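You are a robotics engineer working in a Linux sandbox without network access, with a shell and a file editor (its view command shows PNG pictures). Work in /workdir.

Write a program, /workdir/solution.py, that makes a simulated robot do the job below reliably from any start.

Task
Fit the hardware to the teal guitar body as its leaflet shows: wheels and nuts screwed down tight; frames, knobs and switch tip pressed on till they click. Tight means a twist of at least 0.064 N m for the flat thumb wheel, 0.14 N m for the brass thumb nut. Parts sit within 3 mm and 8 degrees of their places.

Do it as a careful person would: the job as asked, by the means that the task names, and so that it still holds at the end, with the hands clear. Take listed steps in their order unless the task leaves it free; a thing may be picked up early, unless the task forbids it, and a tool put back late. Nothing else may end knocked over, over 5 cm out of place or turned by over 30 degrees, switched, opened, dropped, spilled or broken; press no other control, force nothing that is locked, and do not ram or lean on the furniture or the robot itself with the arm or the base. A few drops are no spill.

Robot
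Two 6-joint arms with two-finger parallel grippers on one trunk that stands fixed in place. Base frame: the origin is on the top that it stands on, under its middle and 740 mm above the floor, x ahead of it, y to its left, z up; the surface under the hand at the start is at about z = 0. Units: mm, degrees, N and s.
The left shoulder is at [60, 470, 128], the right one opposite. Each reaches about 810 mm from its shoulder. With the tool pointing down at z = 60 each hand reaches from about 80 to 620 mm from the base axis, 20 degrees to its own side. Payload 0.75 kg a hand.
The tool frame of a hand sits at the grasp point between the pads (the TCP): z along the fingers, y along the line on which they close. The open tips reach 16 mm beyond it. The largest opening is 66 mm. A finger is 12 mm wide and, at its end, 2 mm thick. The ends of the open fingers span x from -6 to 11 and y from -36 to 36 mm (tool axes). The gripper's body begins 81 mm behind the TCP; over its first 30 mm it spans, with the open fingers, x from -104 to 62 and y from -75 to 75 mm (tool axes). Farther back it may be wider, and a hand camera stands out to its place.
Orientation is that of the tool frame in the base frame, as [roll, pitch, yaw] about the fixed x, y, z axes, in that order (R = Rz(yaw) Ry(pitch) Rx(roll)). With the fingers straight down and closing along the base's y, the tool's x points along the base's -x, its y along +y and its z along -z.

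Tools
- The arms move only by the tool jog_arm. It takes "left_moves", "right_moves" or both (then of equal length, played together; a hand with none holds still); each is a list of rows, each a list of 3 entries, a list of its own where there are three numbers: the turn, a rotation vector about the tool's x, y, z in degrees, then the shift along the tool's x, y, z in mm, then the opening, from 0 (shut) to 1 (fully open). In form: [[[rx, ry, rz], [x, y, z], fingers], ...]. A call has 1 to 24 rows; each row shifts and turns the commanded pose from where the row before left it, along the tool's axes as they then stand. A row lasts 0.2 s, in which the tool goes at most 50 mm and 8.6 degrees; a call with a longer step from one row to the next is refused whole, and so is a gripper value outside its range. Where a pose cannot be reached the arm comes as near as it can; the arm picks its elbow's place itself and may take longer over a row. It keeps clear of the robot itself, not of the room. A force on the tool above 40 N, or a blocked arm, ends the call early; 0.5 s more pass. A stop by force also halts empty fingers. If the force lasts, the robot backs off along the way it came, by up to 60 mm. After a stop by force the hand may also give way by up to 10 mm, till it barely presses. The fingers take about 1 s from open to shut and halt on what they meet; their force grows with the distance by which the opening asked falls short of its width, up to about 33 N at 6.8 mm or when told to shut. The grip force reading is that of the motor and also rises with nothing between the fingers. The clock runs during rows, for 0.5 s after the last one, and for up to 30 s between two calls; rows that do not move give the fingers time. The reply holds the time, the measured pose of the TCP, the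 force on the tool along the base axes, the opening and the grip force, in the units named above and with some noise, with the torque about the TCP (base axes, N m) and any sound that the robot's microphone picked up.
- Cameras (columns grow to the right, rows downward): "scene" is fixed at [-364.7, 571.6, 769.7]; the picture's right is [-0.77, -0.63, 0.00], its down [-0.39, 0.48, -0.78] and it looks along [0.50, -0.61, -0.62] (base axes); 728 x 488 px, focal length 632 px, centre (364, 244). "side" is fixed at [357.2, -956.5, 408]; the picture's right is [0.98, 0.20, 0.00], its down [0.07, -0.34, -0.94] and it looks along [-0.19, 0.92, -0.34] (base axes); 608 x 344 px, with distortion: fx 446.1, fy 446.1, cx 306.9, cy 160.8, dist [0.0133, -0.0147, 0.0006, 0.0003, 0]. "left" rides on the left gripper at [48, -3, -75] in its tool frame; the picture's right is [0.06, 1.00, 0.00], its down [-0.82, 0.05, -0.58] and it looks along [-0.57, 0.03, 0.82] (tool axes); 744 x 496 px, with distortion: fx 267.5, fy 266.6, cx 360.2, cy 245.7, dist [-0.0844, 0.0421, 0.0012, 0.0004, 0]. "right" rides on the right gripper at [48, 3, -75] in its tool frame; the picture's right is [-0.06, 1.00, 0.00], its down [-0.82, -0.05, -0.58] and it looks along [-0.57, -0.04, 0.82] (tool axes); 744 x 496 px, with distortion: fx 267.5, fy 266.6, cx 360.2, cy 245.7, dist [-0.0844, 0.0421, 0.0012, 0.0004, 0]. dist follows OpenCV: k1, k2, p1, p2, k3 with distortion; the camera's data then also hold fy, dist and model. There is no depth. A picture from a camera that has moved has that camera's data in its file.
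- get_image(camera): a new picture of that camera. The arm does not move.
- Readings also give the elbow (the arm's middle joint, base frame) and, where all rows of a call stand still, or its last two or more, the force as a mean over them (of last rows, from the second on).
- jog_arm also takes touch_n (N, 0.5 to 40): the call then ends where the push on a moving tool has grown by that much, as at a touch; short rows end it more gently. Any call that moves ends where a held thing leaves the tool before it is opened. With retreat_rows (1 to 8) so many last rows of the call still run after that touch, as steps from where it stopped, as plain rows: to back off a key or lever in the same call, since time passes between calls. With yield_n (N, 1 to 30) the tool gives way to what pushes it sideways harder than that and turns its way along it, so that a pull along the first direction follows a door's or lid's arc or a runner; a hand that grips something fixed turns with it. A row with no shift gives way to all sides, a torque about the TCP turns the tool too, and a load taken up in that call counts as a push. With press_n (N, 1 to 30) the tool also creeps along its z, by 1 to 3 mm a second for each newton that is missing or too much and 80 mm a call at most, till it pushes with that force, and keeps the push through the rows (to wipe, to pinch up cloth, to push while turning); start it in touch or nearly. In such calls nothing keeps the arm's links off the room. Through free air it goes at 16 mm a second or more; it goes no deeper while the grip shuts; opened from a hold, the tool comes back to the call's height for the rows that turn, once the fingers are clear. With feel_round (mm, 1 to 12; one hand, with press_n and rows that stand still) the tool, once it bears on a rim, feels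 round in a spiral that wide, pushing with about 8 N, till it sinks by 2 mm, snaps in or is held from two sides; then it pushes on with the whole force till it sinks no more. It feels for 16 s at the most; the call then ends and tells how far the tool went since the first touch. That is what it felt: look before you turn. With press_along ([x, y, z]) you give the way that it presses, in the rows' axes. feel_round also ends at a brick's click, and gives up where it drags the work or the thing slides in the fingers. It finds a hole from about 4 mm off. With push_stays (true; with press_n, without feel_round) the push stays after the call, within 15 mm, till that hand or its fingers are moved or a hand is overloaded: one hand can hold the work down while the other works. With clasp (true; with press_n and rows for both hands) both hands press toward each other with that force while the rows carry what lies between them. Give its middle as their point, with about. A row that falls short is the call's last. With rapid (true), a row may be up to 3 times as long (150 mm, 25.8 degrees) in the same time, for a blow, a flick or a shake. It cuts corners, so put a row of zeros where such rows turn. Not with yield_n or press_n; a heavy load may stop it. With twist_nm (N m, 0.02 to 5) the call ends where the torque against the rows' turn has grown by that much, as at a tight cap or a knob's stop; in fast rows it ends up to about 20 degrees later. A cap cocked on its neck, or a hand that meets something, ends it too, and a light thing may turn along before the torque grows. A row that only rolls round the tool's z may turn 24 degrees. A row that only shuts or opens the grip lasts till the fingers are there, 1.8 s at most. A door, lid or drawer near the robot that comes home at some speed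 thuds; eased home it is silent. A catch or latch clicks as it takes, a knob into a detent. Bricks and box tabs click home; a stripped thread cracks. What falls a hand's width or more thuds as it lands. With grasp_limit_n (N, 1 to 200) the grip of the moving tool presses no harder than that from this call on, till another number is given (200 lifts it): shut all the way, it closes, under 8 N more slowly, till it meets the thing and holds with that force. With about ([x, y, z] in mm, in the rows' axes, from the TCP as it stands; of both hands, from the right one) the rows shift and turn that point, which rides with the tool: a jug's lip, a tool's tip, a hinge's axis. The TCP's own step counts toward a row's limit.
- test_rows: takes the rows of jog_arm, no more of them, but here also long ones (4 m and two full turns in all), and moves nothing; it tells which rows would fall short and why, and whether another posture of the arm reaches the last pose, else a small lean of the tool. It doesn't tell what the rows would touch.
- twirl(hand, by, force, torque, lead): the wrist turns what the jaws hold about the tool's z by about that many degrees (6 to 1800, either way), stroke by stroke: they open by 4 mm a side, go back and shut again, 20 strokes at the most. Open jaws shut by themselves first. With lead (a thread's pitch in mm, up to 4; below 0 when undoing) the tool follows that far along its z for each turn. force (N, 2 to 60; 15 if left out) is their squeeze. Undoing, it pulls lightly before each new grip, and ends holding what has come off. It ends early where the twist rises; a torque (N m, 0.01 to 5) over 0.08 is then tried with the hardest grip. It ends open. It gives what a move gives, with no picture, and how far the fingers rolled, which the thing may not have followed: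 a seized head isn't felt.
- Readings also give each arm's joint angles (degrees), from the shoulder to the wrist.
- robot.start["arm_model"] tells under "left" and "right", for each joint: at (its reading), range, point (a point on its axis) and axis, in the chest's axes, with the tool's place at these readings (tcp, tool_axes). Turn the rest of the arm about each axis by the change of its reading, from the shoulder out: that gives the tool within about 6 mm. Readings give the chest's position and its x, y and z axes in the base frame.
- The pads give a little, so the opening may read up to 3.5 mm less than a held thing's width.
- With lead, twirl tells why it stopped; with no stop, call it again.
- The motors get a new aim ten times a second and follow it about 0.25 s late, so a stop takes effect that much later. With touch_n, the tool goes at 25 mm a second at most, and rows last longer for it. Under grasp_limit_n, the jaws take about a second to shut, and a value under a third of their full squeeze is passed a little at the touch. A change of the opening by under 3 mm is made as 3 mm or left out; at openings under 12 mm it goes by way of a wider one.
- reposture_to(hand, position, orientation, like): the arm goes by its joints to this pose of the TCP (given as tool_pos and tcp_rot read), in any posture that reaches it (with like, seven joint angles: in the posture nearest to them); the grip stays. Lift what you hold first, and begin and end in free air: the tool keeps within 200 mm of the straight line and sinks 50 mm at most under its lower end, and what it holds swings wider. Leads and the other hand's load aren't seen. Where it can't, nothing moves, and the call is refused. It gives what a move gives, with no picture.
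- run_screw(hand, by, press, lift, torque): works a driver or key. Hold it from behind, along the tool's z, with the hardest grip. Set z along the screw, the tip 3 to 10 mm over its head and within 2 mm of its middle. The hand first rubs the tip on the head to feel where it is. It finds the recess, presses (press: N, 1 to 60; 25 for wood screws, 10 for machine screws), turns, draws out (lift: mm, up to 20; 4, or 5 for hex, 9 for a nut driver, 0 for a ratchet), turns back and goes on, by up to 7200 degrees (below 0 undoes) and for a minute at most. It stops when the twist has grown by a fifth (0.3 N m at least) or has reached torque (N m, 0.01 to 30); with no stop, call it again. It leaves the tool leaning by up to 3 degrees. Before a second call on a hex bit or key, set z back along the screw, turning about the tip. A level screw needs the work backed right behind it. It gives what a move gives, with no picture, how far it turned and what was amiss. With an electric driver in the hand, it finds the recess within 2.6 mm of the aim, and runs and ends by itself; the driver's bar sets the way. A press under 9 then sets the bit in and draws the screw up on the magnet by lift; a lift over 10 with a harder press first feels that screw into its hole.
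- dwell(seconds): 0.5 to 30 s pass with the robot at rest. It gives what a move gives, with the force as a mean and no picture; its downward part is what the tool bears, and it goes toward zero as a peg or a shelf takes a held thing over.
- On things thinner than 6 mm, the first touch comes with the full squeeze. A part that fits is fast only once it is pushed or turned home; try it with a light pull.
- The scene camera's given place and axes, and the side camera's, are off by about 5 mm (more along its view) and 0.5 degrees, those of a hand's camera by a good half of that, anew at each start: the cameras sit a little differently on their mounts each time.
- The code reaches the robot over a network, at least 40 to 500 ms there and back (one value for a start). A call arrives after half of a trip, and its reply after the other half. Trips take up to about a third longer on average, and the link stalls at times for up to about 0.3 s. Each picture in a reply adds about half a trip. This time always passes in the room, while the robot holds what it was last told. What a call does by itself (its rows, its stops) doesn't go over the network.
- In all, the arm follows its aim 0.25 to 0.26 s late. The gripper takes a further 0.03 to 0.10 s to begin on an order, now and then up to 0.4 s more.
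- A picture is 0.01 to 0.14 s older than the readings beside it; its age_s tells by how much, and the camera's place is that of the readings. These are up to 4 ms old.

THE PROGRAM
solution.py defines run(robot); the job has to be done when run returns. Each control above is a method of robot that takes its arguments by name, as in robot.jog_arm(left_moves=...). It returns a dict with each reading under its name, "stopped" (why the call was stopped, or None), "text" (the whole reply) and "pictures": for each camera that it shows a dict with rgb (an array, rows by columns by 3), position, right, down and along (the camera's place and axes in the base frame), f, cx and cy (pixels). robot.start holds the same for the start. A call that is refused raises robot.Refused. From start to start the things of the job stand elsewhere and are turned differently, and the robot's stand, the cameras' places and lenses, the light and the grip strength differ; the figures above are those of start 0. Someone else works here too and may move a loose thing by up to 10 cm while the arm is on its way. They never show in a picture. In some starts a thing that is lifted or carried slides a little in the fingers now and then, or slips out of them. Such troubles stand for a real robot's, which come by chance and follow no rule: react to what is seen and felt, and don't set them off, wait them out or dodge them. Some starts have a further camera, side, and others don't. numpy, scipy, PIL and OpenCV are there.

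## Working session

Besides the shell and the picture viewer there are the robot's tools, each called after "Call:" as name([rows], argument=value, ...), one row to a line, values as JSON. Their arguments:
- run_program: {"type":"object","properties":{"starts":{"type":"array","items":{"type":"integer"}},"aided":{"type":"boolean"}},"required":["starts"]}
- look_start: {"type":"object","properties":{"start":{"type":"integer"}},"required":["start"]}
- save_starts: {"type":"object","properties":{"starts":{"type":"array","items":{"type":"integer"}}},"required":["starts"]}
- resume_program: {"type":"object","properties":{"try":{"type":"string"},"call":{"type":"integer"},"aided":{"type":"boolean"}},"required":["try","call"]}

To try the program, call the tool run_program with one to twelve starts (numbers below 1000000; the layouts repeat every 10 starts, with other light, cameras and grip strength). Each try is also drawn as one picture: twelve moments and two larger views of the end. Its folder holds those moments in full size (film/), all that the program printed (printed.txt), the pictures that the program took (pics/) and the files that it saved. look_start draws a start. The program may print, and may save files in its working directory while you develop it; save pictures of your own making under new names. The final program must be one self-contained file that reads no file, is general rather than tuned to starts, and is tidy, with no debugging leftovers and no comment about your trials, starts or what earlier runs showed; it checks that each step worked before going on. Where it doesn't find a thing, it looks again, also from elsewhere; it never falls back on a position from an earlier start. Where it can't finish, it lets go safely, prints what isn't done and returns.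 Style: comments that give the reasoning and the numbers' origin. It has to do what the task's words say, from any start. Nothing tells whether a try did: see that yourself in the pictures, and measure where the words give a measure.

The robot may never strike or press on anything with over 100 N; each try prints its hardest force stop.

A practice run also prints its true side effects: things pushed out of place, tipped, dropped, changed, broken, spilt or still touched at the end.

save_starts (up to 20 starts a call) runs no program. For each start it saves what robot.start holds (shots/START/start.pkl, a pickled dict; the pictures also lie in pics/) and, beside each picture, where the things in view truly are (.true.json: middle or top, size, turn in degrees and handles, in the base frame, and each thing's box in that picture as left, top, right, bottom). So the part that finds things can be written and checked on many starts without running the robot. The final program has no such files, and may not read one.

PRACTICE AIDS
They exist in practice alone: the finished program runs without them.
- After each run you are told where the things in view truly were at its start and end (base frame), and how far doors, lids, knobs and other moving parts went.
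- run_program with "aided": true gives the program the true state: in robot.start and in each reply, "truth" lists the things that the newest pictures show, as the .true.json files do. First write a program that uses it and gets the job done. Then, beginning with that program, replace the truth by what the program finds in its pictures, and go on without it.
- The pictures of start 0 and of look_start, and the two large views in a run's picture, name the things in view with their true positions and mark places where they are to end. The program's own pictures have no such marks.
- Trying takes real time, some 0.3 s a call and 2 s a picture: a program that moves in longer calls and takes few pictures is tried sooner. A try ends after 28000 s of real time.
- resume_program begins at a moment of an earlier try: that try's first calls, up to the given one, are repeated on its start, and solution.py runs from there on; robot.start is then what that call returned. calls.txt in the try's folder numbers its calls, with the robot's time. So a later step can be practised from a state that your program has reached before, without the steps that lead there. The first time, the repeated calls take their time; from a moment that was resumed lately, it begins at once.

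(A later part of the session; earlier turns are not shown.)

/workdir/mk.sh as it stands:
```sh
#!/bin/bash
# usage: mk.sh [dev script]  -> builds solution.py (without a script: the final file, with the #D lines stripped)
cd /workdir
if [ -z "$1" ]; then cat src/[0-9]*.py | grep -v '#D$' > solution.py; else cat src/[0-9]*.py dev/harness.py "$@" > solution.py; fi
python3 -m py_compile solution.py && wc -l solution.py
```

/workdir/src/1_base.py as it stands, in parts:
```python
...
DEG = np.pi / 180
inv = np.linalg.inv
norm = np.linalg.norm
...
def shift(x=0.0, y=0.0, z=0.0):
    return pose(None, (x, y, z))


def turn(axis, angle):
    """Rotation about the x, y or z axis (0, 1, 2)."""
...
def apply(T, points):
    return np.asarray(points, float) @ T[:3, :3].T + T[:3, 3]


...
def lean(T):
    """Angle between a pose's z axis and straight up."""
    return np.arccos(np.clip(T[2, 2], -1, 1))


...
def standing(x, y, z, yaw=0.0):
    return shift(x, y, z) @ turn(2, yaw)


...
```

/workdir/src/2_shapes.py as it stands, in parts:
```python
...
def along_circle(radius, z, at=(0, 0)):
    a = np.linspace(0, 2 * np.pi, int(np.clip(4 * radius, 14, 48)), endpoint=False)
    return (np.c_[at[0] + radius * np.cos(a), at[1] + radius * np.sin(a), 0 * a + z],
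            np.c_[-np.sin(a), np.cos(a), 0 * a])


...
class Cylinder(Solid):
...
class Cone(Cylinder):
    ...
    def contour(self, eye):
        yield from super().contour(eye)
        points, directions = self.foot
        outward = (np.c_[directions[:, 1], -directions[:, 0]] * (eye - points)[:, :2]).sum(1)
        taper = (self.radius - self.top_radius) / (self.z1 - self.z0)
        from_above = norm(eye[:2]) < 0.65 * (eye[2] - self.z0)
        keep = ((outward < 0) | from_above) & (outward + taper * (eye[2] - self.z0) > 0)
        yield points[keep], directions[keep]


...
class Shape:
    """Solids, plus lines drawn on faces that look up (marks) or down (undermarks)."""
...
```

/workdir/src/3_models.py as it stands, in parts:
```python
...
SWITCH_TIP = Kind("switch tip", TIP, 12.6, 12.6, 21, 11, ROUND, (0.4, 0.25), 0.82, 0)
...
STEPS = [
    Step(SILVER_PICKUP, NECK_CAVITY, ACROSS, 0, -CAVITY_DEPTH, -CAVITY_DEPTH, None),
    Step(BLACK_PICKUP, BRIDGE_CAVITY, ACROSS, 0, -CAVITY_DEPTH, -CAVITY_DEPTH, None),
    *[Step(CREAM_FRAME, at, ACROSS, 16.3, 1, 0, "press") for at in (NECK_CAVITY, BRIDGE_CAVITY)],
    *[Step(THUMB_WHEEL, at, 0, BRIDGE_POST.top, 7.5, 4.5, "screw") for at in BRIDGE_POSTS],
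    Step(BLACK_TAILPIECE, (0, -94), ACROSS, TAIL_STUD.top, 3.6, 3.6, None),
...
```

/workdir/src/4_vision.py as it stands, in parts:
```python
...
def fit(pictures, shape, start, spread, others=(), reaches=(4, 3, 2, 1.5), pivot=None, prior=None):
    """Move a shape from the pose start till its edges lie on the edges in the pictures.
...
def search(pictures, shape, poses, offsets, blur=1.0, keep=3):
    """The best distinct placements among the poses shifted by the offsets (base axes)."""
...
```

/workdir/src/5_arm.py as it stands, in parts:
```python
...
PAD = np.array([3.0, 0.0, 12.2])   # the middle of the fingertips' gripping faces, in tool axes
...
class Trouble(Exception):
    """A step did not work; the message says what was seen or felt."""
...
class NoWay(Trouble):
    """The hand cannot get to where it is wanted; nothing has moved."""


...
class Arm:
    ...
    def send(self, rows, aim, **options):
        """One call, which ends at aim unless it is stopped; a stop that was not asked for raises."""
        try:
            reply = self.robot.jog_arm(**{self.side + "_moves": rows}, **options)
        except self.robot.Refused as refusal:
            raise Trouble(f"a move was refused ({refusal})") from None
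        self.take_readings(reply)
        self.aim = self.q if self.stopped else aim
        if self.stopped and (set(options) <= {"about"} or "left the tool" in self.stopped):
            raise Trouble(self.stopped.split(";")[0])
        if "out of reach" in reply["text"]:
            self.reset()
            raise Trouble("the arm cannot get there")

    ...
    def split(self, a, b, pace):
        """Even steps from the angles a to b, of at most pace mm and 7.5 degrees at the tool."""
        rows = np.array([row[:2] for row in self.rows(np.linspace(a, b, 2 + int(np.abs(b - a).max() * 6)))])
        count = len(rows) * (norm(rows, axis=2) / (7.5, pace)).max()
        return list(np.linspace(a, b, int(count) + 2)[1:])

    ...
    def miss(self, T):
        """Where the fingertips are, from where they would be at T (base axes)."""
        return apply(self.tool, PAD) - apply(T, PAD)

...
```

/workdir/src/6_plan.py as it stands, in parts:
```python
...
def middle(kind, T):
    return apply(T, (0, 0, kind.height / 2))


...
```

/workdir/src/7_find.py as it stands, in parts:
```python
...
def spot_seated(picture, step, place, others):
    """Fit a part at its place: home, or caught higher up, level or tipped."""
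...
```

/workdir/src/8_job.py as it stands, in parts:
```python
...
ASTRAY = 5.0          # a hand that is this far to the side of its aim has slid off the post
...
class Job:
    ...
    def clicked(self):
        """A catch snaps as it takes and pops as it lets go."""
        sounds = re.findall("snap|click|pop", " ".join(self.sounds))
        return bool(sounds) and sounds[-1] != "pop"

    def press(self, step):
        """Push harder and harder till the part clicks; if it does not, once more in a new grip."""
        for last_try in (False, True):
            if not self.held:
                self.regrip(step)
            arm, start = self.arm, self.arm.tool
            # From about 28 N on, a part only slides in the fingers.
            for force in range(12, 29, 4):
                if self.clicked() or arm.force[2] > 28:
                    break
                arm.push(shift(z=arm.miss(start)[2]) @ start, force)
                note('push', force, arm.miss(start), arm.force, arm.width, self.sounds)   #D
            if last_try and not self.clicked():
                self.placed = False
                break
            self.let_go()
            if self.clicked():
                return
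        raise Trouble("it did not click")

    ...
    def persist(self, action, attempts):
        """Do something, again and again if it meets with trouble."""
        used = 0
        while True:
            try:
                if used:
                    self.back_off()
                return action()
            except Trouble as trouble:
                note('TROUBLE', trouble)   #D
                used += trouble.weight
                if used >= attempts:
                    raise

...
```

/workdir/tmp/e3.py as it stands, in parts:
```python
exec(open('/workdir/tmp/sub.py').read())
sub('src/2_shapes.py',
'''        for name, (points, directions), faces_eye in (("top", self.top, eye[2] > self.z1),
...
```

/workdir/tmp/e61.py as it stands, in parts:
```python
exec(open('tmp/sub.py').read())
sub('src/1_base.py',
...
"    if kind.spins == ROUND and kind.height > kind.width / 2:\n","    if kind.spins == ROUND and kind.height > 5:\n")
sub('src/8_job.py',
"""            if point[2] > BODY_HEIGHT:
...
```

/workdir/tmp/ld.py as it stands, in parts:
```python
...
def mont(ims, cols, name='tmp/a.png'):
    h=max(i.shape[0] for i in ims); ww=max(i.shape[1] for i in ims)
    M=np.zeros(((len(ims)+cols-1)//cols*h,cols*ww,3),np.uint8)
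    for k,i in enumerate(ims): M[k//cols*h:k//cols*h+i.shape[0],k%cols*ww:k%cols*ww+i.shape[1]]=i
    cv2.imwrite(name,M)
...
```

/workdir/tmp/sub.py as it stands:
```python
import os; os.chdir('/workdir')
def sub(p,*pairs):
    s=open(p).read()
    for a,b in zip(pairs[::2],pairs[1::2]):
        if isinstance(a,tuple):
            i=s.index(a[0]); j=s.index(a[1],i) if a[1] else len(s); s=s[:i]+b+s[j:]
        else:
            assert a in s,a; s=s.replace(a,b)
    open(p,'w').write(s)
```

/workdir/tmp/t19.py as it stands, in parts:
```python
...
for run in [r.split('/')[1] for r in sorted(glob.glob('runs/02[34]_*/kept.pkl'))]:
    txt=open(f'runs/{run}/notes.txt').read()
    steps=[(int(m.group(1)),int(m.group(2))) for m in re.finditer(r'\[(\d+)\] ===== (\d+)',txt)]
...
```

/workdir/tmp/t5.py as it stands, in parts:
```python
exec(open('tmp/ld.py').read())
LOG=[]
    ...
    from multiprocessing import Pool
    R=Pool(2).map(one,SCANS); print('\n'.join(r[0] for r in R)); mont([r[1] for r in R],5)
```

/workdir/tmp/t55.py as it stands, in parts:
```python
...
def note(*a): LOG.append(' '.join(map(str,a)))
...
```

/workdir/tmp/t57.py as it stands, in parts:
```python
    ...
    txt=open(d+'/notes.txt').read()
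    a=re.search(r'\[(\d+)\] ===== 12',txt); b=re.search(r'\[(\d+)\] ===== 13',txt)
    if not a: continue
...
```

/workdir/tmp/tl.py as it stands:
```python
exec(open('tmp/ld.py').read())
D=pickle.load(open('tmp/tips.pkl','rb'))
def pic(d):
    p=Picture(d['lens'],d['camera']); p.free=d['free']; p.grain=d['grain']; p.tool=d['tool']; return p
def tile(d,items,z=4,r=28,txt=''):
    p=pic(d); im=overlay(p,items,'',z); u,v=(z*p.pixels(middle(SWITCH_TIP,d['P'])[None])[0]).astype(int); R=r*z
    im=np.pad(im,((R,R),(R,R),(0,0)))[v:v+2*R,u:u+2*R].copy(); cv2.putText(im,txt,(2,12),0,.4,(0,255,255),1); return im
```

View /workdir/tmp/a.png

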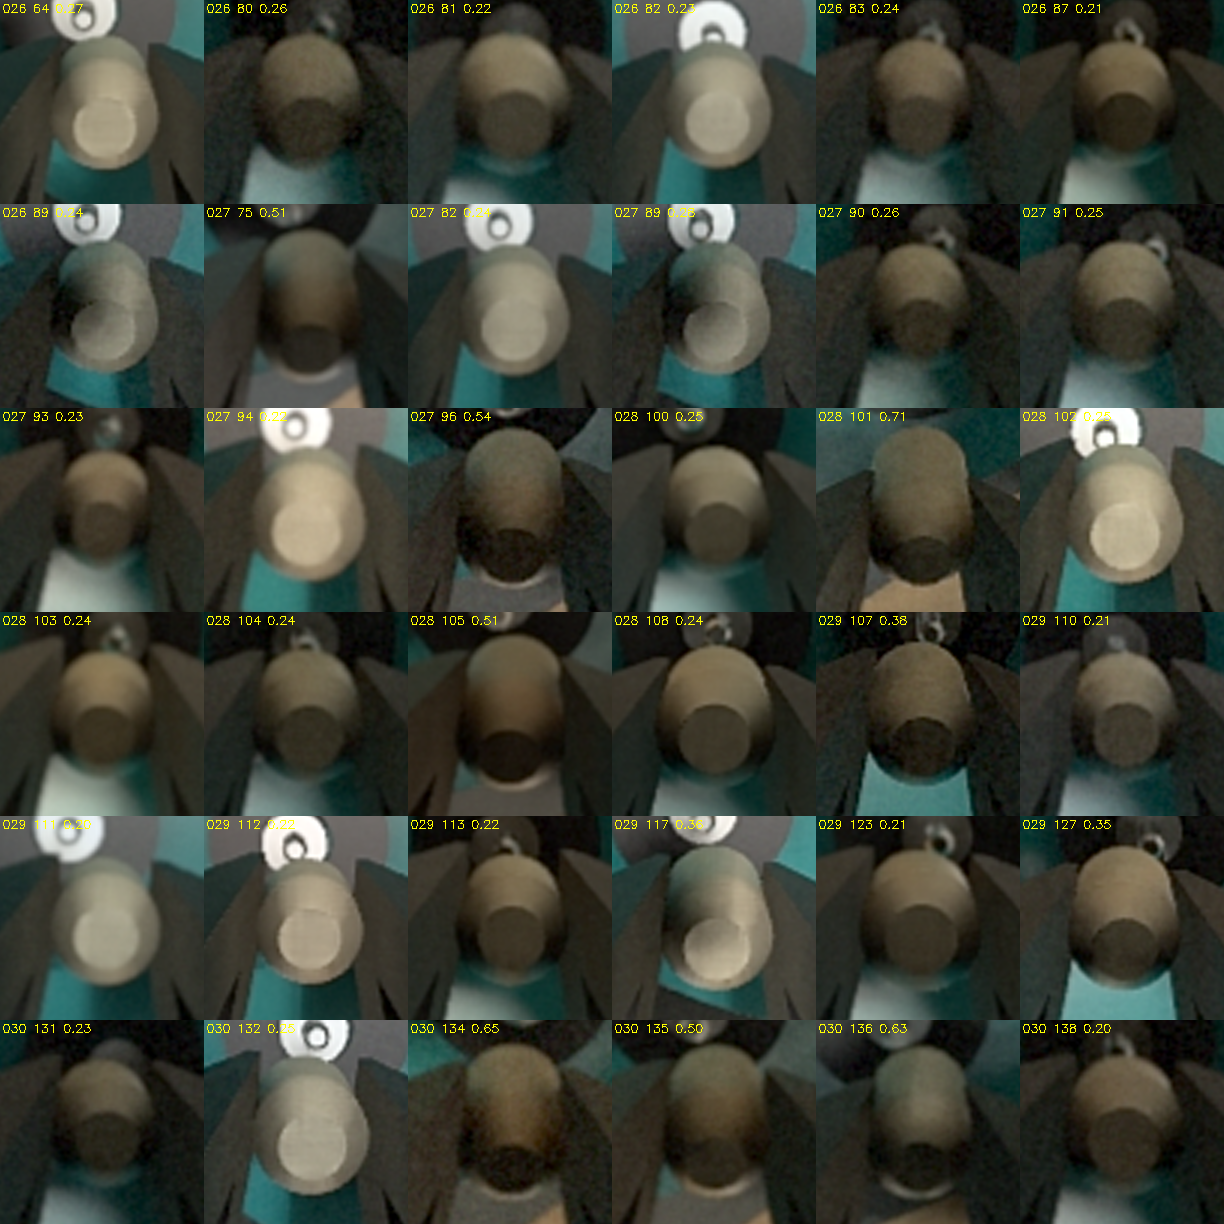

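```bash
cd /workdir && cat > tmp/t59.py <<'E'
exec(open('tmp/tl.py').read())
from multiprocessing import Pool
class Cone2(Cylinder):
    thr=0.65
    def contour(self, eye):
        yield from super().contour(eye)
        points, directions = self.foot
        outward = (np.c_[directions[:, 1], -directions[:, 0]] * (eye - points)[:, :2]).sum(1)
        taper = (self.radius - self.top_radius) / (self.z1 - self.z0)
        from_above = norm(eye[:2]) < self.thr * (eye[2] - self.z0)
        keep = ((outward < 0) | from_above) & (outward + taper * (eye[2] - self.z0) > 0)
        yield points[keep], directions[keep]
def model(R=6.3,z1=16.5,H=21,rt=3.55,thr=0.65,R0=None):
    c=Cone2(R,z1,H,edges='top sides',top_radius=rt); c.thr=thr
    return Shape([Cylinder(R0 or R,0,z1,edges='foot sides',top_radius=R),c],[],[along_circle(2.3,0)])
S=[]; last=None
for d in D:
    p=pic(d); eye=apply(inv(d['P']),d['camera'][:3,3]); ratio=norm(eye[:2])/(eye[2]-16.5)
    if d['tag']=='align':
        G=d['G']; g=inv(d['tool'])@d['P']
        if norm(apply(G,(0,0,11))-PAD)>2.5: continue
        down=-d['tool'][2,:3]; pads=d['tool']@shift(*PAD)@turn(1,np.arctan2(down[0],down[2]))
        S.append(('handV' if ratio>0.42 else 'handS',p,d['tool']@G,np.array([0.7,0.3,1.6,0.015,0.03,0.015]),pads,d))
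    elif d['tag']=='spot':
        S.append(('up' if lean(d['P'])<0.2 else 'lie',p,d['P'],(2,2,0.5,0.01,0.01,0.05),shift(*middle(SWITCH_TIP,d['P'])),d))
    else: S.append(('done',p,d['P'],(1,1,1,0.01,0.01,0.05),None,d))
def ev(kw):
    m=model(**kw); R={}
    for t,p,T,sp,pv,d in S:
        if t=='done': continue
        f=fit([p],m,T,sp,pivot=pv); R.setdefault(t,[]).append((f.support,f.support*f.count))
    return str(kw)+' '+' '.join('%s(%d) %.2f/%.2f/%.0f'%(t,len(v),np.mean(v,0)[0],np.percentile(np.array(v)[:,0],10),np.mean(v,0)[1]) for t,v in sorted(R.items()))
if __name__=='__main__':
    K=eval(sys.argv[1])
    print('\n'.join(Pool(2).map(ev,K)))
E
python3 tmp/t59.py "[{},dict(thr=.45),dict(thr=.3),dict(thr=0)]+[dict(thr=.45,rt=r) for r in (3.1,3.3,3.8)]+[dict(thr=.45,z1=r) for r in (15,15.7,17.3)]+[dict(thr=.45,H=r,z1=r-4.5) for r in (19.5,20.3,21.7)]+[dict(thr=.45,R=r) for r in (5.9,6.1,6.5)]+[dict(thr=.45,R0=r) for r in (5.7,6,6.6)]"
```

```text
{} handS(55) 0.80/0.69/24 handV(13) 0.71/0.62/20 lie(234) 0.76/0.60/31 up(173) 0.74/0.56/37
{'thr': 0.45} handS(55) 0.80/0.69/24 handV(13) 0.79/0.74/20 lie(234) 0.77/0.60/30 up(173) 0.74/0.56/37
{'thr': 0.3} handS(55) 0.82/0.72/24 handV(13) 0.79/0.74/20 lie(234) 0.78/0.60/30 up(173) 0.74/0.56/36
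{'thr': 0} handS(55) 0.88/0.75/22 handV(13) 0.79/0.74/20 lie(234) 0.78/0.60/30 up(173) 0.73/0.56/29
{'thr': 0.45, 'rt': 3.1} handS(55) 0.62/0.52/19 handV(13) 0.68/0.63/18 lie(234) 0.74/0.58/28 up(173) 0.61/0.47/30
{'thr': 0.45, 'rt': 3.3} handS(55) 0.76/0.63/23 handV(13) 0.74/0.66/20 lie(234) 0.77/0.58/30 up(173) 0.71/0.54/36
{'thr': 0.45, 'rt': 3.8} handS(55) 0.71/0.59/21 handV(13) 0.77/0.66/18 lie(234) 0.75/0.58/29 up(173) 0.72/0.54/37
{'thr': 0.45, 'z1': 15} handS(55) 0.70/0.60/21 handV(13) 0.79/0.64/18 lie(234) 0.75/0.58/29 up(173) 0.73/0.56/36
{'thr': 0.45, 'z1': 15.7} handS(55) 0.75/0.62/22 handV(13) 0.79/0.60/19 lie(234) 0.75/0.58/30 up(173) 0.74/0.57/37
{'thr': 0.45, 'z1': 17.3} handS(55) 0.79/0.67/24 handV(13) 0.82/0.73/22 lie(234) 0.77/0.60/30 up(173) 0.73/0.55/36
{'thr': 0.45, 'H': 19.5, 'z1': 15.0} handS(55) 0.77/0.62/23 handV(13) 0.80/0.69/20 lie(234) 0.68/0.55/25 up(173) 0.74/0.58/37
{'thr': 0.45, 'H': 20.3, 'z1': 15.8} handS(55) 0.80/0.66/24 handV(13) 0.78/0.66/20 lie(234) 0.75/0.59/28 up(173) 0.74/0.57/37
{'thr': 0.45, 'H': 21.7, 'z1': 17.2} handS(55) 0.80/0.67/23 handV(13) 0.77/0.66/20 lie(234) 0.72/0.55/28 up(173) 0.73/0.56/36
{'thr': 0.45, 'R': 5.9} handS(55) 0.62/0.53/18 handV(13) 0.82/0.71/18 lie(234) 0.75/0.57/28 up(173) 0.66/0.50/31
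{'thr': 0.45, 'R': 6.1} handS(55) 0.71/0.59/21 handV(13) 0.76/0.66/19 lie(234) 0.78/0.61/30 up(173) 0.73/0.55/36
{'thr': 0.45, 'R': 6.5} handS(55) 0.80/0.66/24 handV(13) 0.77/0.68/20 lie(234) 0.73/0.57/29 up(173) 0.70/0.54/36
{'thr': 0.45, 'R0': 5.7} handS(55) 0.76/0.62/18 handV(13) 0.70/0.61/13 lie(234) 0.77/0.60/23 up(173) 0.78/0.54/31
{'thr': 0.45, 'R0': 6} handS(55) 0.79/0.68/24 handV(13) 0.76/0.65/20 lie(234) 0.78/0.58/30 up(173) 0.74/0.57/37
{'thr': 0.45, 'R0': 6.6} handS(55) 0.80/0.69/24 handV(13) 0.78/0.68/21 lie(234) 0.74/0.55/29 up(173) 0.72/0.55/36
```

```bash
cd /workdir && cat > tmp/t60.py <<'E'
exec(open('tmp/tl.py').read())
import re
def vec(s): return np.array(s.split(),float)
for run in sorted({d['run'] for d in D}):
    L=open(f'runs/{run}/notes.txt').read().split('\n'); on=False; cur=None
    for l in L:
        if '===== 12' in l: on=True
        if '===== 13' in l: break
        if not on: continue
        m=re.match(r'\[(\d+)\] hover \[(.*?)\]',l)
        if m:
            d=max((d for d in D if d['run']==run and d['tag']=='align' and d['n']<=int(m[1])),key=lambda d:d['n']); R=d['tool'][:3,:3]
            y=R[:,1]*(1,1,0); y/=norm(y); x=np.cross(y,(0,0,-1)); A=np.array([x,y,(0,0,1)])
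            g=inv(d['tool'])@d['P']; c=apply(g,(0,0,11))-PAD
            cur=f"{run[:3]} {run[9:]:>3} sl {np.degrees(np.arccos(-R[2,2])):2.0f} tilt {np.round((A@d['P'][:3,2])[:2]/DEG)} c {np.round(c[[0,2]],1)} hov {np.round(A@vec(m[2]),1)[:2]}"; low=[]
        m=re.match(r'\[\d+\] +(lower [\d.]+|felt) \[(.*?)\]',l)
        if m and cur: v=np.round(A@vec(m[2]),1); low.append(('F' if 'felt' in m[1] else '')+'%.1f,%.1f,%.0f'%tuple(v))
        if cur and ('TROUBLE' in l or 'snap' in l or 'click' in l): print(cur,' '.join(low),'=>',l.split('] ',1)[1][:18].replace('  <  heard:','')); cur=None
E
python3 tmp/t60.py
```

```text
026  64 sl 12 tilt [ 0. -0.] c [ 1.9 -6. ] hov [0.3 0.4] 0.8,0.5,-2 0.6,0.6,-3 =>  snap
026  80 sl 15 tilt [ 0. -0.] c [ 1.5 -3.4] hov [1.4 0.1] 0.2,-1.3,-1 0.0,-1.4,-4 =>  snap
026  81 sl 16 tilt [ 0. -1.] c [ 2.3 -3.5] hov [-1.1 -0.9] -1.0,-0.9,3 F1.0,2.0,-3 -0.3,-0.5,-4 =>  snap
026  82 sl 16 tilt [ 0. -0.] c [ 1.4 -1.1] hov [-0.9 -0.1] -0.6,-0.4,-1 -0.4,-0.4,-5 =>  snap
026  83 sl 16 tilt [-0. -1.] c [ 0.8 -2.5] hov [0.1 0. ] 0.4,-1.5,-0 0.7,-1.4,-4 =>  snap
026  87 sl 15 tilt [ 0. -1.] c [ 1.1 -2.6] hov [-1.1  0.4] -0.8,-0.2,2 F-1.3,-5.7,2 => TROUBLE it did not
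026  87 sl 15 tilt [-0. -1.] c [ 1.6 -3.8] hov [0.3 0.3] 0.1,0.8,3 F0.4,-4.6,3 -0.3,-0.2,2 => TROUBLE it did not
026  87 sl 14 tilt [-0. -0.] c [ 1.6 -4.4] hov [ 0.2 -1.1] 0.5,-0.2,-1 0.5,-0.5,-3 =>  snap
026  89 sl 12 tilt [0. 0.] c [ 2.3 -3.6] hov [ 0.3 -0.1] 0.7,-0.3,-2 =>  snap
027  75 sl  0 tilt [-1. -0.] c [-2.5  2.6] hov [-0.3 -0.5] 0.9,-1.6,-1 -1.1,-0.7,-6 0.9,0.0,-9 0.2,0.2,-10 =>  snap
027  82 sl 15 tilt [ 0. -0.] c [ 1.1 -1.9] hov [-0.1  0.4] -0.8,-0.5,-4 0.1,0.0,-9 =>  snap
027  89 sl 10 tilt [0. 0.] c [0.5 0.1] hov [0.6 0.7] 0.1,-0.1,-3 0.2,0.1,-6 =>  snap
027  90 sl 15 tilt [ 0. -1.] c [ 0.2 -0.9] hov [0.2 0.2] 1.3,0.6,-0 1.6,1.6,-0 F0.2,0.9,-6 -0.1,-0.1,-8 =>  snap
027  91 sl 15 tilt [-0. -1.] c [ 0.1 -0.9] hov [0.7 0.3] 0.1,-0.2,-0 0.4,-0.2,-0 F0.1,2.0,-6 =>  snap
027  93 sl 15 tilt [-0. -1.] c [-1.5 -0.4] hov [-0.3  0.2] -0.3,-0.3,2 -0.3,-0.0,2 F-0.9,-5.6,1 => TROUBLE it did not
027  93 sl 15 tilt [-0. -0.] c [-1.5 -0.3] hov [0.5 0.3] 0.4,0.8,1 F1.3,-1.9,-5 =>  snap
027  94 sl 16 tilt [ 0. -0.] c [ 0.6 -4.3] hov [0.5 0.7] 0.6,0.1,0 -0.6,-1.0,-4 0.1,-0.1,-7 =>  snap
027  96 sl  0 tilt [-1.  0.] c [ 0.2 -0.6] hov [-0.1  0.2] 0.5,0.6,-4 0.1,-0.2,-9 =>  snap
028 100 sl 15 tilt [-0. -0.] c [-0.3 -0.7] hov [-1.  -0.4] -0.9,0.9,0 -0.8,1.0,0 F1.9,-0.3,-7 -0.3,-0.5,-9 =>  snap
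028 101 sl  6 tilt [-0.  0.] c [1.9 1.5] hov [-0.1 -0.6] -0.6,-0.4,-3 -0.2,0.7,-4 => TROUBLE it did not
028 101 sl  6 tilt [0. 0.] c [1.9 1.4] hov [ 0.3 -0.5] -0.0,-0.6,-3 0.5,0.2,-3 F-1.4,0.7,-9 0.2,0.2,-10 =>  snap
028 102 sl 16 tilt [-0. -0.] c [ 0.3 -2.6] hov [-0.1 -0.3] -0.1,-0.4,-2 0.1,-0.3,-6 =>  snap
028 103 sl 15 tilt [-0. -1.] c [-1.2 -2. ] hov [ 0.3 -0.7] 1.9,-0.8,-2 1.9,-0.4,-5 =>  snap
028 104 sl 15 tilt [ 0. -1.] c [-0.4  0.7] hov [0. 0.] -0.5,-0.2,-1 -0.3,0.8,-1 F0.5,-1.3,-8 =>  snap
028 105 sl  1 tilt [ 0. -0.] c [-0.9  1.1] hov [ 0.7 -0.1] 0.1,-0.2,-3 -0.2,0.3,-7 0.0,-0.3,-8 0.1,0.1,-8 =>  snap
028 108 sl 15 tilt [ 0. -1.] c [ 1.4 -0.4] hov [-1. -0.] -0.6,-0.5,-0 -0.5,0.5,-0 F0.9,0.3,-7 -0.2,-0.6,-7 =>  snap
029 107 sl 10 tilt [-0.  0.] c [ 0.3 -1.9] hov [0.1 0.9] 0.1,1.2,-2 -0.0,1.4,-6 0.0,0.3,-10 =>  snap
029 110 sl 15 tilt [ 0. -1.] c [ 0.8 -2.4] hov [-0.4 -0.6] -0.1,0.9,0 0.2,1.4,-0 F-1.2,-5.0,-0 => TROUBLE it did not
029 110 sl 15 tilt [ 0. -1.] c [ 0.9 -2.7] hov [-0.8 -0.2] -0.3,1.6,-0 -0.5,1.0,-0 F-1.2,3.9,-0 0.0,0.2,-0 => TROUBLE it did not
029 110 sl 14 tilt [ 0. -1.] c [ 1.  -2.9] hov [-0.3 -0.2] -0.1,0.3,1 -1.4,-0.1,1 F-2.6,-6.9,-4 => TROUBLE it did not
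029 110 sl  1 tilt [0. 0.] c [ 0.5 -0.9] hov [ 0.  -0.6] 0.1,-0.7,-0 1.0,-0.1,-3 -0.4,0.2,-7 =>  snap
029 111 sl 15 tilt [0. 0.] c [-0.4 -0.9] hov [-0.5 -1.2] -1.0,0.3,-0 -3.1,2.0,-0 F0.7,10.8,-6 => TROUBLE it did not
029 111 sl 15 tilt [-1. -0.] c [-0.2 -1.4] hov [-0.1  0.3] 0.2,0.6,0 0.4,1.0,0 F-1.1,-0.5,-6 =>  snap
029 112 sl 15 tilt [0. 0.] c [-0.8 -0.2] hov [-0.5 -1.3] -0.4,-0.1,-0 -0.8,0.7,-4 0.1,-0.3,-9 =>  snap
029 113 sl 16 tilt [-0.  0.] c [-0.9 -1.3] hov [1.3 3.8] 1.5,0.7,1 1.7,0.4,1 F1.5,-0.8,-5 =>  snap
029 117 sl 10 tilt [ 0. -1.] c [ 0.3 -1.2] hov [ 0.6 -0.5] -0.3,0.6,-3 -0.3,-0.2,-7 =>  snap
029 123 sl 15 tilt [-0. -0.] c [ 0.2 -1.4] hov [0.1 0.4] -0.6,0.2,1 -0.3,0.4,1 F1.4,1.7,-4 -0.1,-0.2,-6 =>  snap
029 127 sl 10 tilt [ 0. -0.] c [ 1.2 -0.5] hov [ 0.1 -0.2] -0.0,-0.1,-0 0.0,-0.1,-0 F3.7,-5.8,-5 => TROUBLE it did not
029 127 sl  9 tilt [ 0. -0.] c [ 1.3 -0.8] hov [-0.7  0.5] -0.4,-0.6,-0 -0.5,-0.2,-0 F0.1,1.5,-7 =>  snap
030 131 sl 15 tilt [-0. -1.] c [-0.9 -0.1] hov [-0.7  0.9] -0.3,0.6,-0 -0.3,1.4,-6 0.2,-0.1,-7 0.1,0.0,-7 =>  snap
030 132 sl 15 tilt [1. 0.] c [ 0.1 -2.3] hov [ 0.8 -0.8] 0.4,-0.7,-1 0.2,-0.5,-5 0.2,0.1,-7 =>  snap
030 134 sl  5 tilt [0. 0.] c [-5.   8.8] hov [0.9 0.8] 0.1,0.5,-5 1.5,0.3,-8 6.2,0.5,-14 => TROUBLE it did not
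030 134 sl  4 tilt [0. 0.] c [-3.2  5.6] hov [-0.1  0.1] -0.3,1.2,-4 0.1,-0.0,-6 0.6,0.1,-6 => TROUBLE it is not 
030 134 sl  4 tilt [0. 0.] c [-4.9  7. ] hov [-0.8  0.5] -0.2,0.7,-4 3.7,0.1,-8 2.1,0.2,-9 => TROUBLE it did not
030 135 sl  1 tilt [0. 0.] c [-0.4 -0.6] hov [-0.2 -0.4] 0.6,-0.8,-2 =>  snap
030 136 sl  3 tilt [ 1. -0.] c [-1.2  5.9] hov [-0.3 -0. ] -0.6,0.3,-6 5.7,0.2,-8 => TROUBLE it did not
030 136 sl 16 tilt [ 0. -0.] c [ 2.4 -3.6] hov [-0.2  0.2] -0.0,0.0,-3 0.1,0.1,-5 =>  snap
030 138 sl 14 tilt [ 0. -1.] c [ 0.6 -2.1] hov [-0.7  0.4] -0.5,0.5,-0 -0.2,0.5,-0 F0.9,-0.9,-6 -0.3,-0.4,-9 =>  snap
```

```bash
cd /workdir && cat > tmp/t61.py <<'E'
exec(open('tmp/t59.py').read().split('def ev')[0])
step=STEPS[12]; ims=[]
for d in D:
    if d['tag']!='done': continue
    p=pic(d); place=d['B']@standing(*step.at,step.seat,0); r=[]
    for thr in (.65,.3):
        k=SWITCH_TIP._replace(shape=model(thr=thr)); r.append(spot_seated(p,step._replace(kind=k),place,[]).support/k.clarity)
    ims.append(tile(d,[],2,36,txt='%.2f %.2f'%tuple(r)))
mont(ims,9)
E
python3 tmp/t61.py
```

```text
(no output)
```

View /workdir/tmp/a.png

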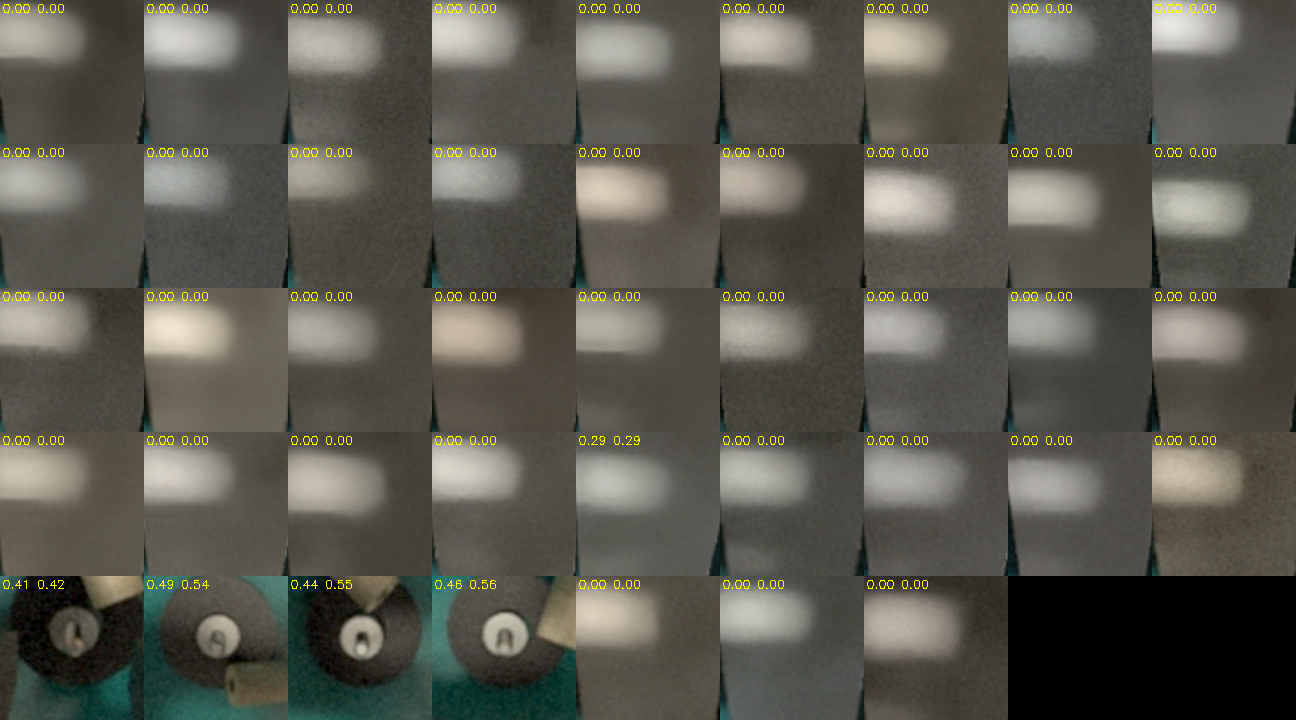

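```bash
cd /workdir && grep -h -B3 "cannot get there" runs/0[23]*/notes.txt | cut -c1-330 | head -30; echo; cat runs/02[4-9]*/notes.txt runs/030*/notes.txt | grep -o "would fall short.*" | sed -E 's/.*\(row [0-9]+: ([^;]*);.*/\1/' | sort | uniq -c
```

```text
[295]     lower 7.0 [ 0.59  1.07 -0.22] [ 2.77 -5.31  9.81]
[296]   <  press_n=5 feel_round=3 press_along=[ 0.04 -0.05  1.  ] left hand out of reach, approached as far as the arm can: row 10 (row 10: the arm is stretched; short by 0.0 mm and 0.0 degrees) | the left went: [0.9, 1.7, -0.8]
[297] reset [ 0.09 -0.17 -0.01] [-0.4  1.1  8.8]
[297] TROUBLE the arm cannot get there
--
[288]     lower 7.0 [-1.5   1.98 -0.24] [-1.07  1.31  9.16]
[289]   <  press_n=5 feel_round=3 press_along=[ 0.04 -0.05  1.  ] left hand out of reach, approached as far as the arm can: row 5, 6, 7, 8, 9, 10 (row 5: the arm is stretched; short by 0.0 mm and 0.0 degrees) | the left went: [-0.2, 2.4, 0.1]
[290] reset [0. 0. 0.] [0.  1.6 7.7]
[290] TROUBLE the arm cannot get there
--
[873]     lower 7.0 [ 0.61 -0.23 -0.83] [ 6.28 10.36 10.71]
[874]   <  press_n=5 feel_round=3 press_along=[-0.43 -0.06  0.9 ] right hand out of reach, approached as far as the arm can: row 10 (row 10: the arm is stretched; short by 0.0 mm and 0.0 degrees) | the right went: [-0.4, 1.1, 0.2]
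[875] reset [-0.12  0.03  0.13] [-2.6 -3.5  7.1]
[875] TROUBLE the arm cannot get there
--
[813] shut 20.9 [-0.05  0.26 -0.02]
[814]   <  right hand out of reach, approached as far as the arm can: row 2 (row 2: the arm would meet the robot's body; short by 5.0 mm and 0.0 degrees)
[815] reset [-0.95 -0.11 -0.62] [ 0.9 -0.2  1.4]
[815] TROUBLE the arm cannot get there
--
[826] spot (0.46 -1.41 -0.22|0.03 0.77 0.00) z -2.6 0.94 35 
[827]   <  right hand out of reach, approached as far as the arm can: row 1 (row 1: the arm would meet the robot's body; short by 11.0 mm and 0.0 degrees)
[828] reset [-0.1 -0.1 -0.1] [0.1 1.1 1.8]
[828] TROUBLE the arm cannot get there
--
[1755]   < test_rows right hand would fall short: row 12 (row 12: the arm is stretched; short by 19.0 mm and 3.0 degrees; another posture of the arm reaches the last pose)
[1757]   <  right hand out of reach, approached as far as the arm can: row 11 (row 11: the arm is stretched; short by 10.0 mm and 1.0 degrees)
[1758] reset [-0.89 -0.19 -9.17] [-0.6 -0.4  1.5]
[1758] TROUBLE the arm cannot get there

      4 the arm is stretched
     55 the arm would meet the other arm
    465 the arm would meet the robot's body
```

```bash
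cd /workdir && cat > tmp/e62.py <<'E'
exec(open('tmp/sub.py').read())
sub('src/2_shapes.py',"from_above = norm(eye[:2]) < 0.65 *","from_above = norm(eye[:2]) < 0.45 *")
sub('src/5_arm.py','raise Trouble("the arm cannot get there")','raise NoWay("the arm cannot get there")',
'"""The hand cannot get to where it is wanted; nothing has moved."""','"""The hand cannot get to where it is wanted, but it has touched nothing."""')
sub('src/8_job.py',
"""                note('push', force, arm.miss(start), arm.force, arm.width, self.sounds)   #D
""","""                note('push', force, arm.miss(start), arm.force, arm.width, self.sounds)   #D
                if not self.clicked() and norm(arm.miss(start)[:2]) > ASTRAY + 1:
                    self.placed = False
                    raise Trouble("it has slid off its place")
""",
"""        except Trouble as trouble:
            print(f"Stopped""","""        except Exception as trouble:   # whatever it is, the hand has to let go and get clear
            print(f"Stopped""",
"""        except Trouble as trouble:
            print(f"The hand""","""        except Exception as trouble:
            print(f"The hand""")
E
python3 tmp/e62.py
cat runs/02[5-9]*/notes.txt | grep "\] push " | python3 -c "
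import sys,re,numpy as np
v=[(np.hypot(*np.array(re.search(r'push \d+ \[(.*?)\]',l)[1].split(),float)[:2]),l) for l in sys.stdin]
v.sort(key=lambda a:-a[0]); print(len(v)); print(''.join('%.1f %s'%a for a in v[:12]))"
for s in 130 133; do awk '/===== 12/{p=1} /===== 13/{p=0} p' runs/030_start$s/notes.txt | grep -v " rack \|lower\|in hand\|body" | cut -c1-170 | tail -22; echo; done
```

```text
621
1.7 [1039] push 28 [-1.09  1.35 -9.81] [ 6.97 -6.87 18.33] 10.4 ['snap']
1.4 [1699] push 16 [-0.55 -1.32 -3.59] [ 1.78  3.42 15.42] 23.2 ['snap']
1.3 [1043] push 12 [-0.32 -1.22 -3.02] [-0.03 -0.48 10.41] 23.7 []
1.2 [1698] push 12 [-0.64 -1.02 -2.49] [1.68 2.4  7.9 ] 23.2 []
1.2 [272] push 24 [-0.61  0.98 -0.01] [ 12.24 -10.34  22.46] 46.1 []
1.1 [286] push 16 [-0.37  1.07 -0.38] [-0.13  0.17 16.33] 45.8 []
1.1 [1044] push 16 [-0.46 -1.02 -4.02] [ 1.17  1.49 16.28] 23.7 ['snap']
1.0 [303] push 16 [-0.39 -0.97 -0.1 ] [ 0.22  1.34 16.46] 45.8 []
1.0 [271] push 20 [-0.59  0.85 -0.09] [ 12.74 -15.78  19.02] 46.1 []
1.0 [270] push 16 [-0.55  0.78 -0.29] [ 10.62 -12.87  15.54] 46.1 []
0.9 [273] push 28 [-0.41  0.83 -0.03] [11.53 -6.62 24.89] 46.1 []
0.9 [830] push 12 [-0.49 -0.76 -0.49] [ 3.19  7.6  10.37] 11.3 []

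[1510] ===== 12 switch tip  
[1525]    cand switch tip (180.4 -87.9 6.2|90.0 -0.0 -92.0) 0.78 1.07 0.5 2
[1525]    cand switch tip (160.7 -88.6 6.3|90.0 0.0 102.6) 0.69 0.22 2.1 3
[1525] seek switch tip ['(160.7 -88.6 6.3|90.0 0.0 102.6)'] 
[1526]   < test_rows right hand would fall short: row 11, 12, 13 (row 11: the arm would meet the other arm; short by 5.0 mm and 2.0 degrees; no clear posture reaches the 
[1527] plan switch tip right 3.7 (160.7 -88.6 6.3|90.0 0.0 102.6) tool (163.9 -87.2 22.2|0.0 -5.0 174.6) shove (140.7 -148.6 6.3|90.0 0.0 102.6)
[1531] spot (24.79 -0.23 15.59|0.01 -119.74 -0.03) z -0.2 0.59 31 
[1547]    cand switch tip (182.0 -87.7 6.2|90.0 -0.0 -91.5) 0.69 0.64 0.8 4
[1547]    cand switch tip (161.6 -88.1 6.2|89.9 -0.0 90.4) 0.69 0.7 0.4 4
[1547] seek switch tip [] 
[1562] seek switch tip [] 
[1657]    cand switch tip (181.6 -87.6 6.2|90.0 0.0 -91.4) 0.8 1.16 1.6 4
[1657]    cand switch tip (429.7 -288.6 12.3|90.0 -0.0 -91.6) 0.73 0.8 3.5 4
[1657]    cand switch tip (-39.7 -470.8 0.0|0.0 0.0 -0.0) 0.77 1.34 0.0 1
[1657]    cand switch tip (446.1 205.4 11.5|110.0 0.0 178.5) 0.7 0.8 1.9 3
[1657] seek switch tip [] 
[1737]    cand switch tip (182.0 -87.5 6.3|90.0 0.0 -90.7) 0.75 1.42 0.7 3
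[1737]    cand switch tip (182.0 -87.5 6.3|90.0 0.0 -90.7) 0.75 1.42 0.7 3
[1737]    cand switch tip (161.9 -88.0 6.3|90.0 -0.0 90.7) 0.58 1.97 0.2 2
[1737] seek switch tip [] 
[1737] TROUBLE it is nowhere to be seen
[1737] FAILED it is nowhere to be seen

[1447] at grip [-0.43  0.52  0.08]
[1448] shut 11.1 [-1.12  1.    0.18]
[1459] put down (450.0 -420.0 0.0|0.0 0.0 -75.0) sunk -0.8
[1463] plan switch tip right 6.4 (450.3 -420.4 0.0|0.0 0.0 -75.0) tool (457.1 -418.6 21.4|0.0 20.0 15.0) regrip (150.0 0.0 0.0|0.0 0.0 -120.0)
[1465] spot (-0.40 -1.30 -0.28|0.21 -0.06 -0.00) z -0.3 1.0 45 
[1468] spot (-0.19 -0.25 -0.08|0.25 -0.06 -0.00) z -0.4 1.14 46 
[1472] at grip [-0.35  0.88  0.06]
[1473] shut 11.2 [-0.65  0.78 -0.24]
[1483] put down (150.0 0.0 0.0|0.0 0.0 -120.0) sunk -0.9
[1487]   < test_rows left hand would fall short: row 11, 12, 13 (row 11: the arm would meet the other arm; short by 8.0 mm and 0.0 degrees; no clear posture reaches the l
[1487] plan switch tip left 1.7 (150.1 1.5 0.0|0.0 0.0 -120.0) tool (155.9 3.1 22.0|0.0 15.0 15.0) fit 
[1490] spot (1.24 -1.47 0.12|-0.02 0.04 0.00) z 0.1 0.67 47 
[1493] spot (0.03 0.36 -0.19|0.15 0.02 0.00) z -0.1 0.71 48 
[1497] at grip [-0.38 -0.05  0.1 ]
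[1498] shut 11.2 [-0.56  0.09 -0.86]
[1503] DROP 100 (153.0 2.8 120.4|179.7 -14.8 -164.7) 
[1503] TROUBLE dropped
[1507] ===== 12 switch tip  
[1522]    cand switch tip (168.0 -121.2 6.2|90.0 0.0 148.6) 0.76 0.15 0.4 2
[1522] seek switch tip ['(168.0 -121.2 6.2|90.0 0.0 148.6)'] 
[1522] TROUBLE it lies where no hand can take it
[1522] FAILED it lies where no hand can take it
```

```bash
cd /workdir && sed -i 's/norm(arm.miss(start)\[:2\]) > ASTRAY + 1:/norm(arm.miss(start)[:2]) > ASTRAY:/' src/8_job.py && python3 tmp/t5.py | cut -c1-200 && ./mk.sh && awk 'length>110' solution.py
```

```text
017_start0 37s card (523.2 42.8 0.0|0.0 0.0 1.9) missing []
    tip (208.9 -313.4 6.2|90.0 0.0 -120.7) 0.79 0.18 0.4;  0.7 0.13 1.0; racks (378.1 -363.1 0.0|0.0 0.0 86.0) (431.6 298.7 0.0|0.0 0.0 89.4) 0.87 4  0.88 4 rss 204
018_start11 36s card (536.0 7.1 0.0|0.0 0.0 -0.6) missing []
    tip (585.2 -285.1 6.2|90.0 -0.0 1.8) 0.92 0.29 0.7; 0.86 0.05 0.9; racks (384.6 -369.2 0.0|0.0 0.0 89.1) (450.3 309.1 0.0|0.0 0.0 90.8) 0.86 4  0.96 4 rss 239
018_start2 37s card (515.6 -26.5 0.0|0.0 0.0 0.8) missing []
    tip (231.0 -273.2 6.3|90.0 0.0 60.2) 0.73 0.14 1.1; racks (390.1 -366.0 0.0|0.0 0.0 90.1) (493.1 316.5 0.0|0.0 0.0 92.7) 0.85 4  0.88 4 rss 204
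018_start13 36s card (508.5 -62.3 0.0|0.0 0.0 0.6) missing []
    tip (319.2 -393.1 6.2|90.0 0.0 -164.6)  0.81 0.1 0.5; 0.74 0.04 0.4; racks (379.6 -369.2 0.0|0.0 0.0 90.1) (440.8 290.1 0.0|0.0 0.0 87.3) 0.92 4  0.71 4 rss 241
018_start4 36s card (517.5 -16.6 0.0|0.0 0.0 2.1) missing []
    tip (362.2 -411.8 12.2|90.0 0.0 -32.9) 0.81 0.24 0.4; racks (405.4 -392.7 0.0|0.0 0.0 88.8) (509.5 325.7 0.0|0.0 0.0 64.3)) 0.9 4 ) 0.8 4 rss 243
018_start15 41s card (525.7 57.7 0.0|0.0 0.0 -0.4) missing []
    tip (81.7 -293.8 6.2|90.0 -0.0 -59.2) ) 0.8 0.0 0.4;  0.69 0.0 0.8;
    ?? thumb nut brass thumb nut [-0.93 -4.41  7.03] racks (386.4 -369.0 0.0|0.0 0.0 89.2) (437.7 288.7 0.0|0.0 0.0 91.7) 0.88 4 ) 0.9 4 rss 243
018_start6 38s card (520.7 -35.8 0.0|0.0 0.0 -1.0) missing ['switch tip'] racks (390.6 -411.1 0.0|0.0 0.0 97.4) (399.5 288.4 0.0|0.0 0.0 64.0) 0.88 3  0.92 4
018_start17 37s card (527.2 -32.0 0.0|0.0 0.0 -1.8) missing []
    tip (155.7 -248.7 6.2|90.0 -0.0 -123.4) 0.81 0.07 1.2; 0.69 0.05 1.1; racks (419.8 -382.3 0.0|0.0 0.0 100.3) (454.2 332.7 0.0|0.0 0.0 84.8)) 0.9 4  0.83 4 rss 244
018_start8 33s card (516.0 -25.4 0.0|0.0 0.0 -0.5) missing []
    tip (512.3 -281.6 6.3|90.0 0.0 -150.8) 0.71 0.09 1.5; 0.73 0.24 0.9; racks (353.8 -376.8 0.0|0.0 0.0 93.0) (488.5 321.5 0.0|0.0 0.0 116.7) 0.88 4  0.92 4 rss 244
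018_start19 32s card (524.8 -28.1 0.0|0.0 0.0 2.2) missing []
    tip (98.0 -368.5 6.2|90.0 0.0 91.2) 0.77 0.29 0.8; 0.73 0.76 2.0; racks (345.8 -394.5 0.0|0.0 0.0 86.4) (526.0 312.7 0.0|0.0 0.0 69.1) 0.93 4  0.88 4 rss 244
2375 solution.py
```

```bash
cd /workdir && sed "s#exec(open('tmp/ld.py').read())#exec(open('tmp/ld.py').read().replace('src/[0-9]','old/src_ctx13/[0-9]'))#; s#map(one,SCANS)#map(one,['018_start6','018_start15'])#" tmp/t5.py > tmp/t5o.py && python3 tmp/t5o.py | cut -c1-200
```

```text
018_start6 37s card (520.7 -35.8 0.0|0.0 0.0 -1.0) missing ['switch tip'] racks (390.6 -411.1 0.0|0.0 0.0 97.4) (399.5 288.4 0.0|0.0 0.0 64.0) 0.88 3  0.92 4
018_start15 38s card (525.7 57.7 0.0|0.0 0.0 -0.4) missing []
    tip (81.7 -293.8 6.2|90.0 -0.0 -59.2) ) 0.8 0.0 0.4;  0.69 0.0 0.8;
    ?? thumb nut brass thumb nut [-0.99 -5.68  6.95] racks (386.4 -369.0 0.0|0.0 0.0 89.2) (437.7 288.7 0.0|0.0 0.0 91.7) 0.88 4 ) 0.9 4 rss 205
```

```bash
cd /workdir && ./mk.sh dev/drop.py
```

```text
2516 solution.py
```

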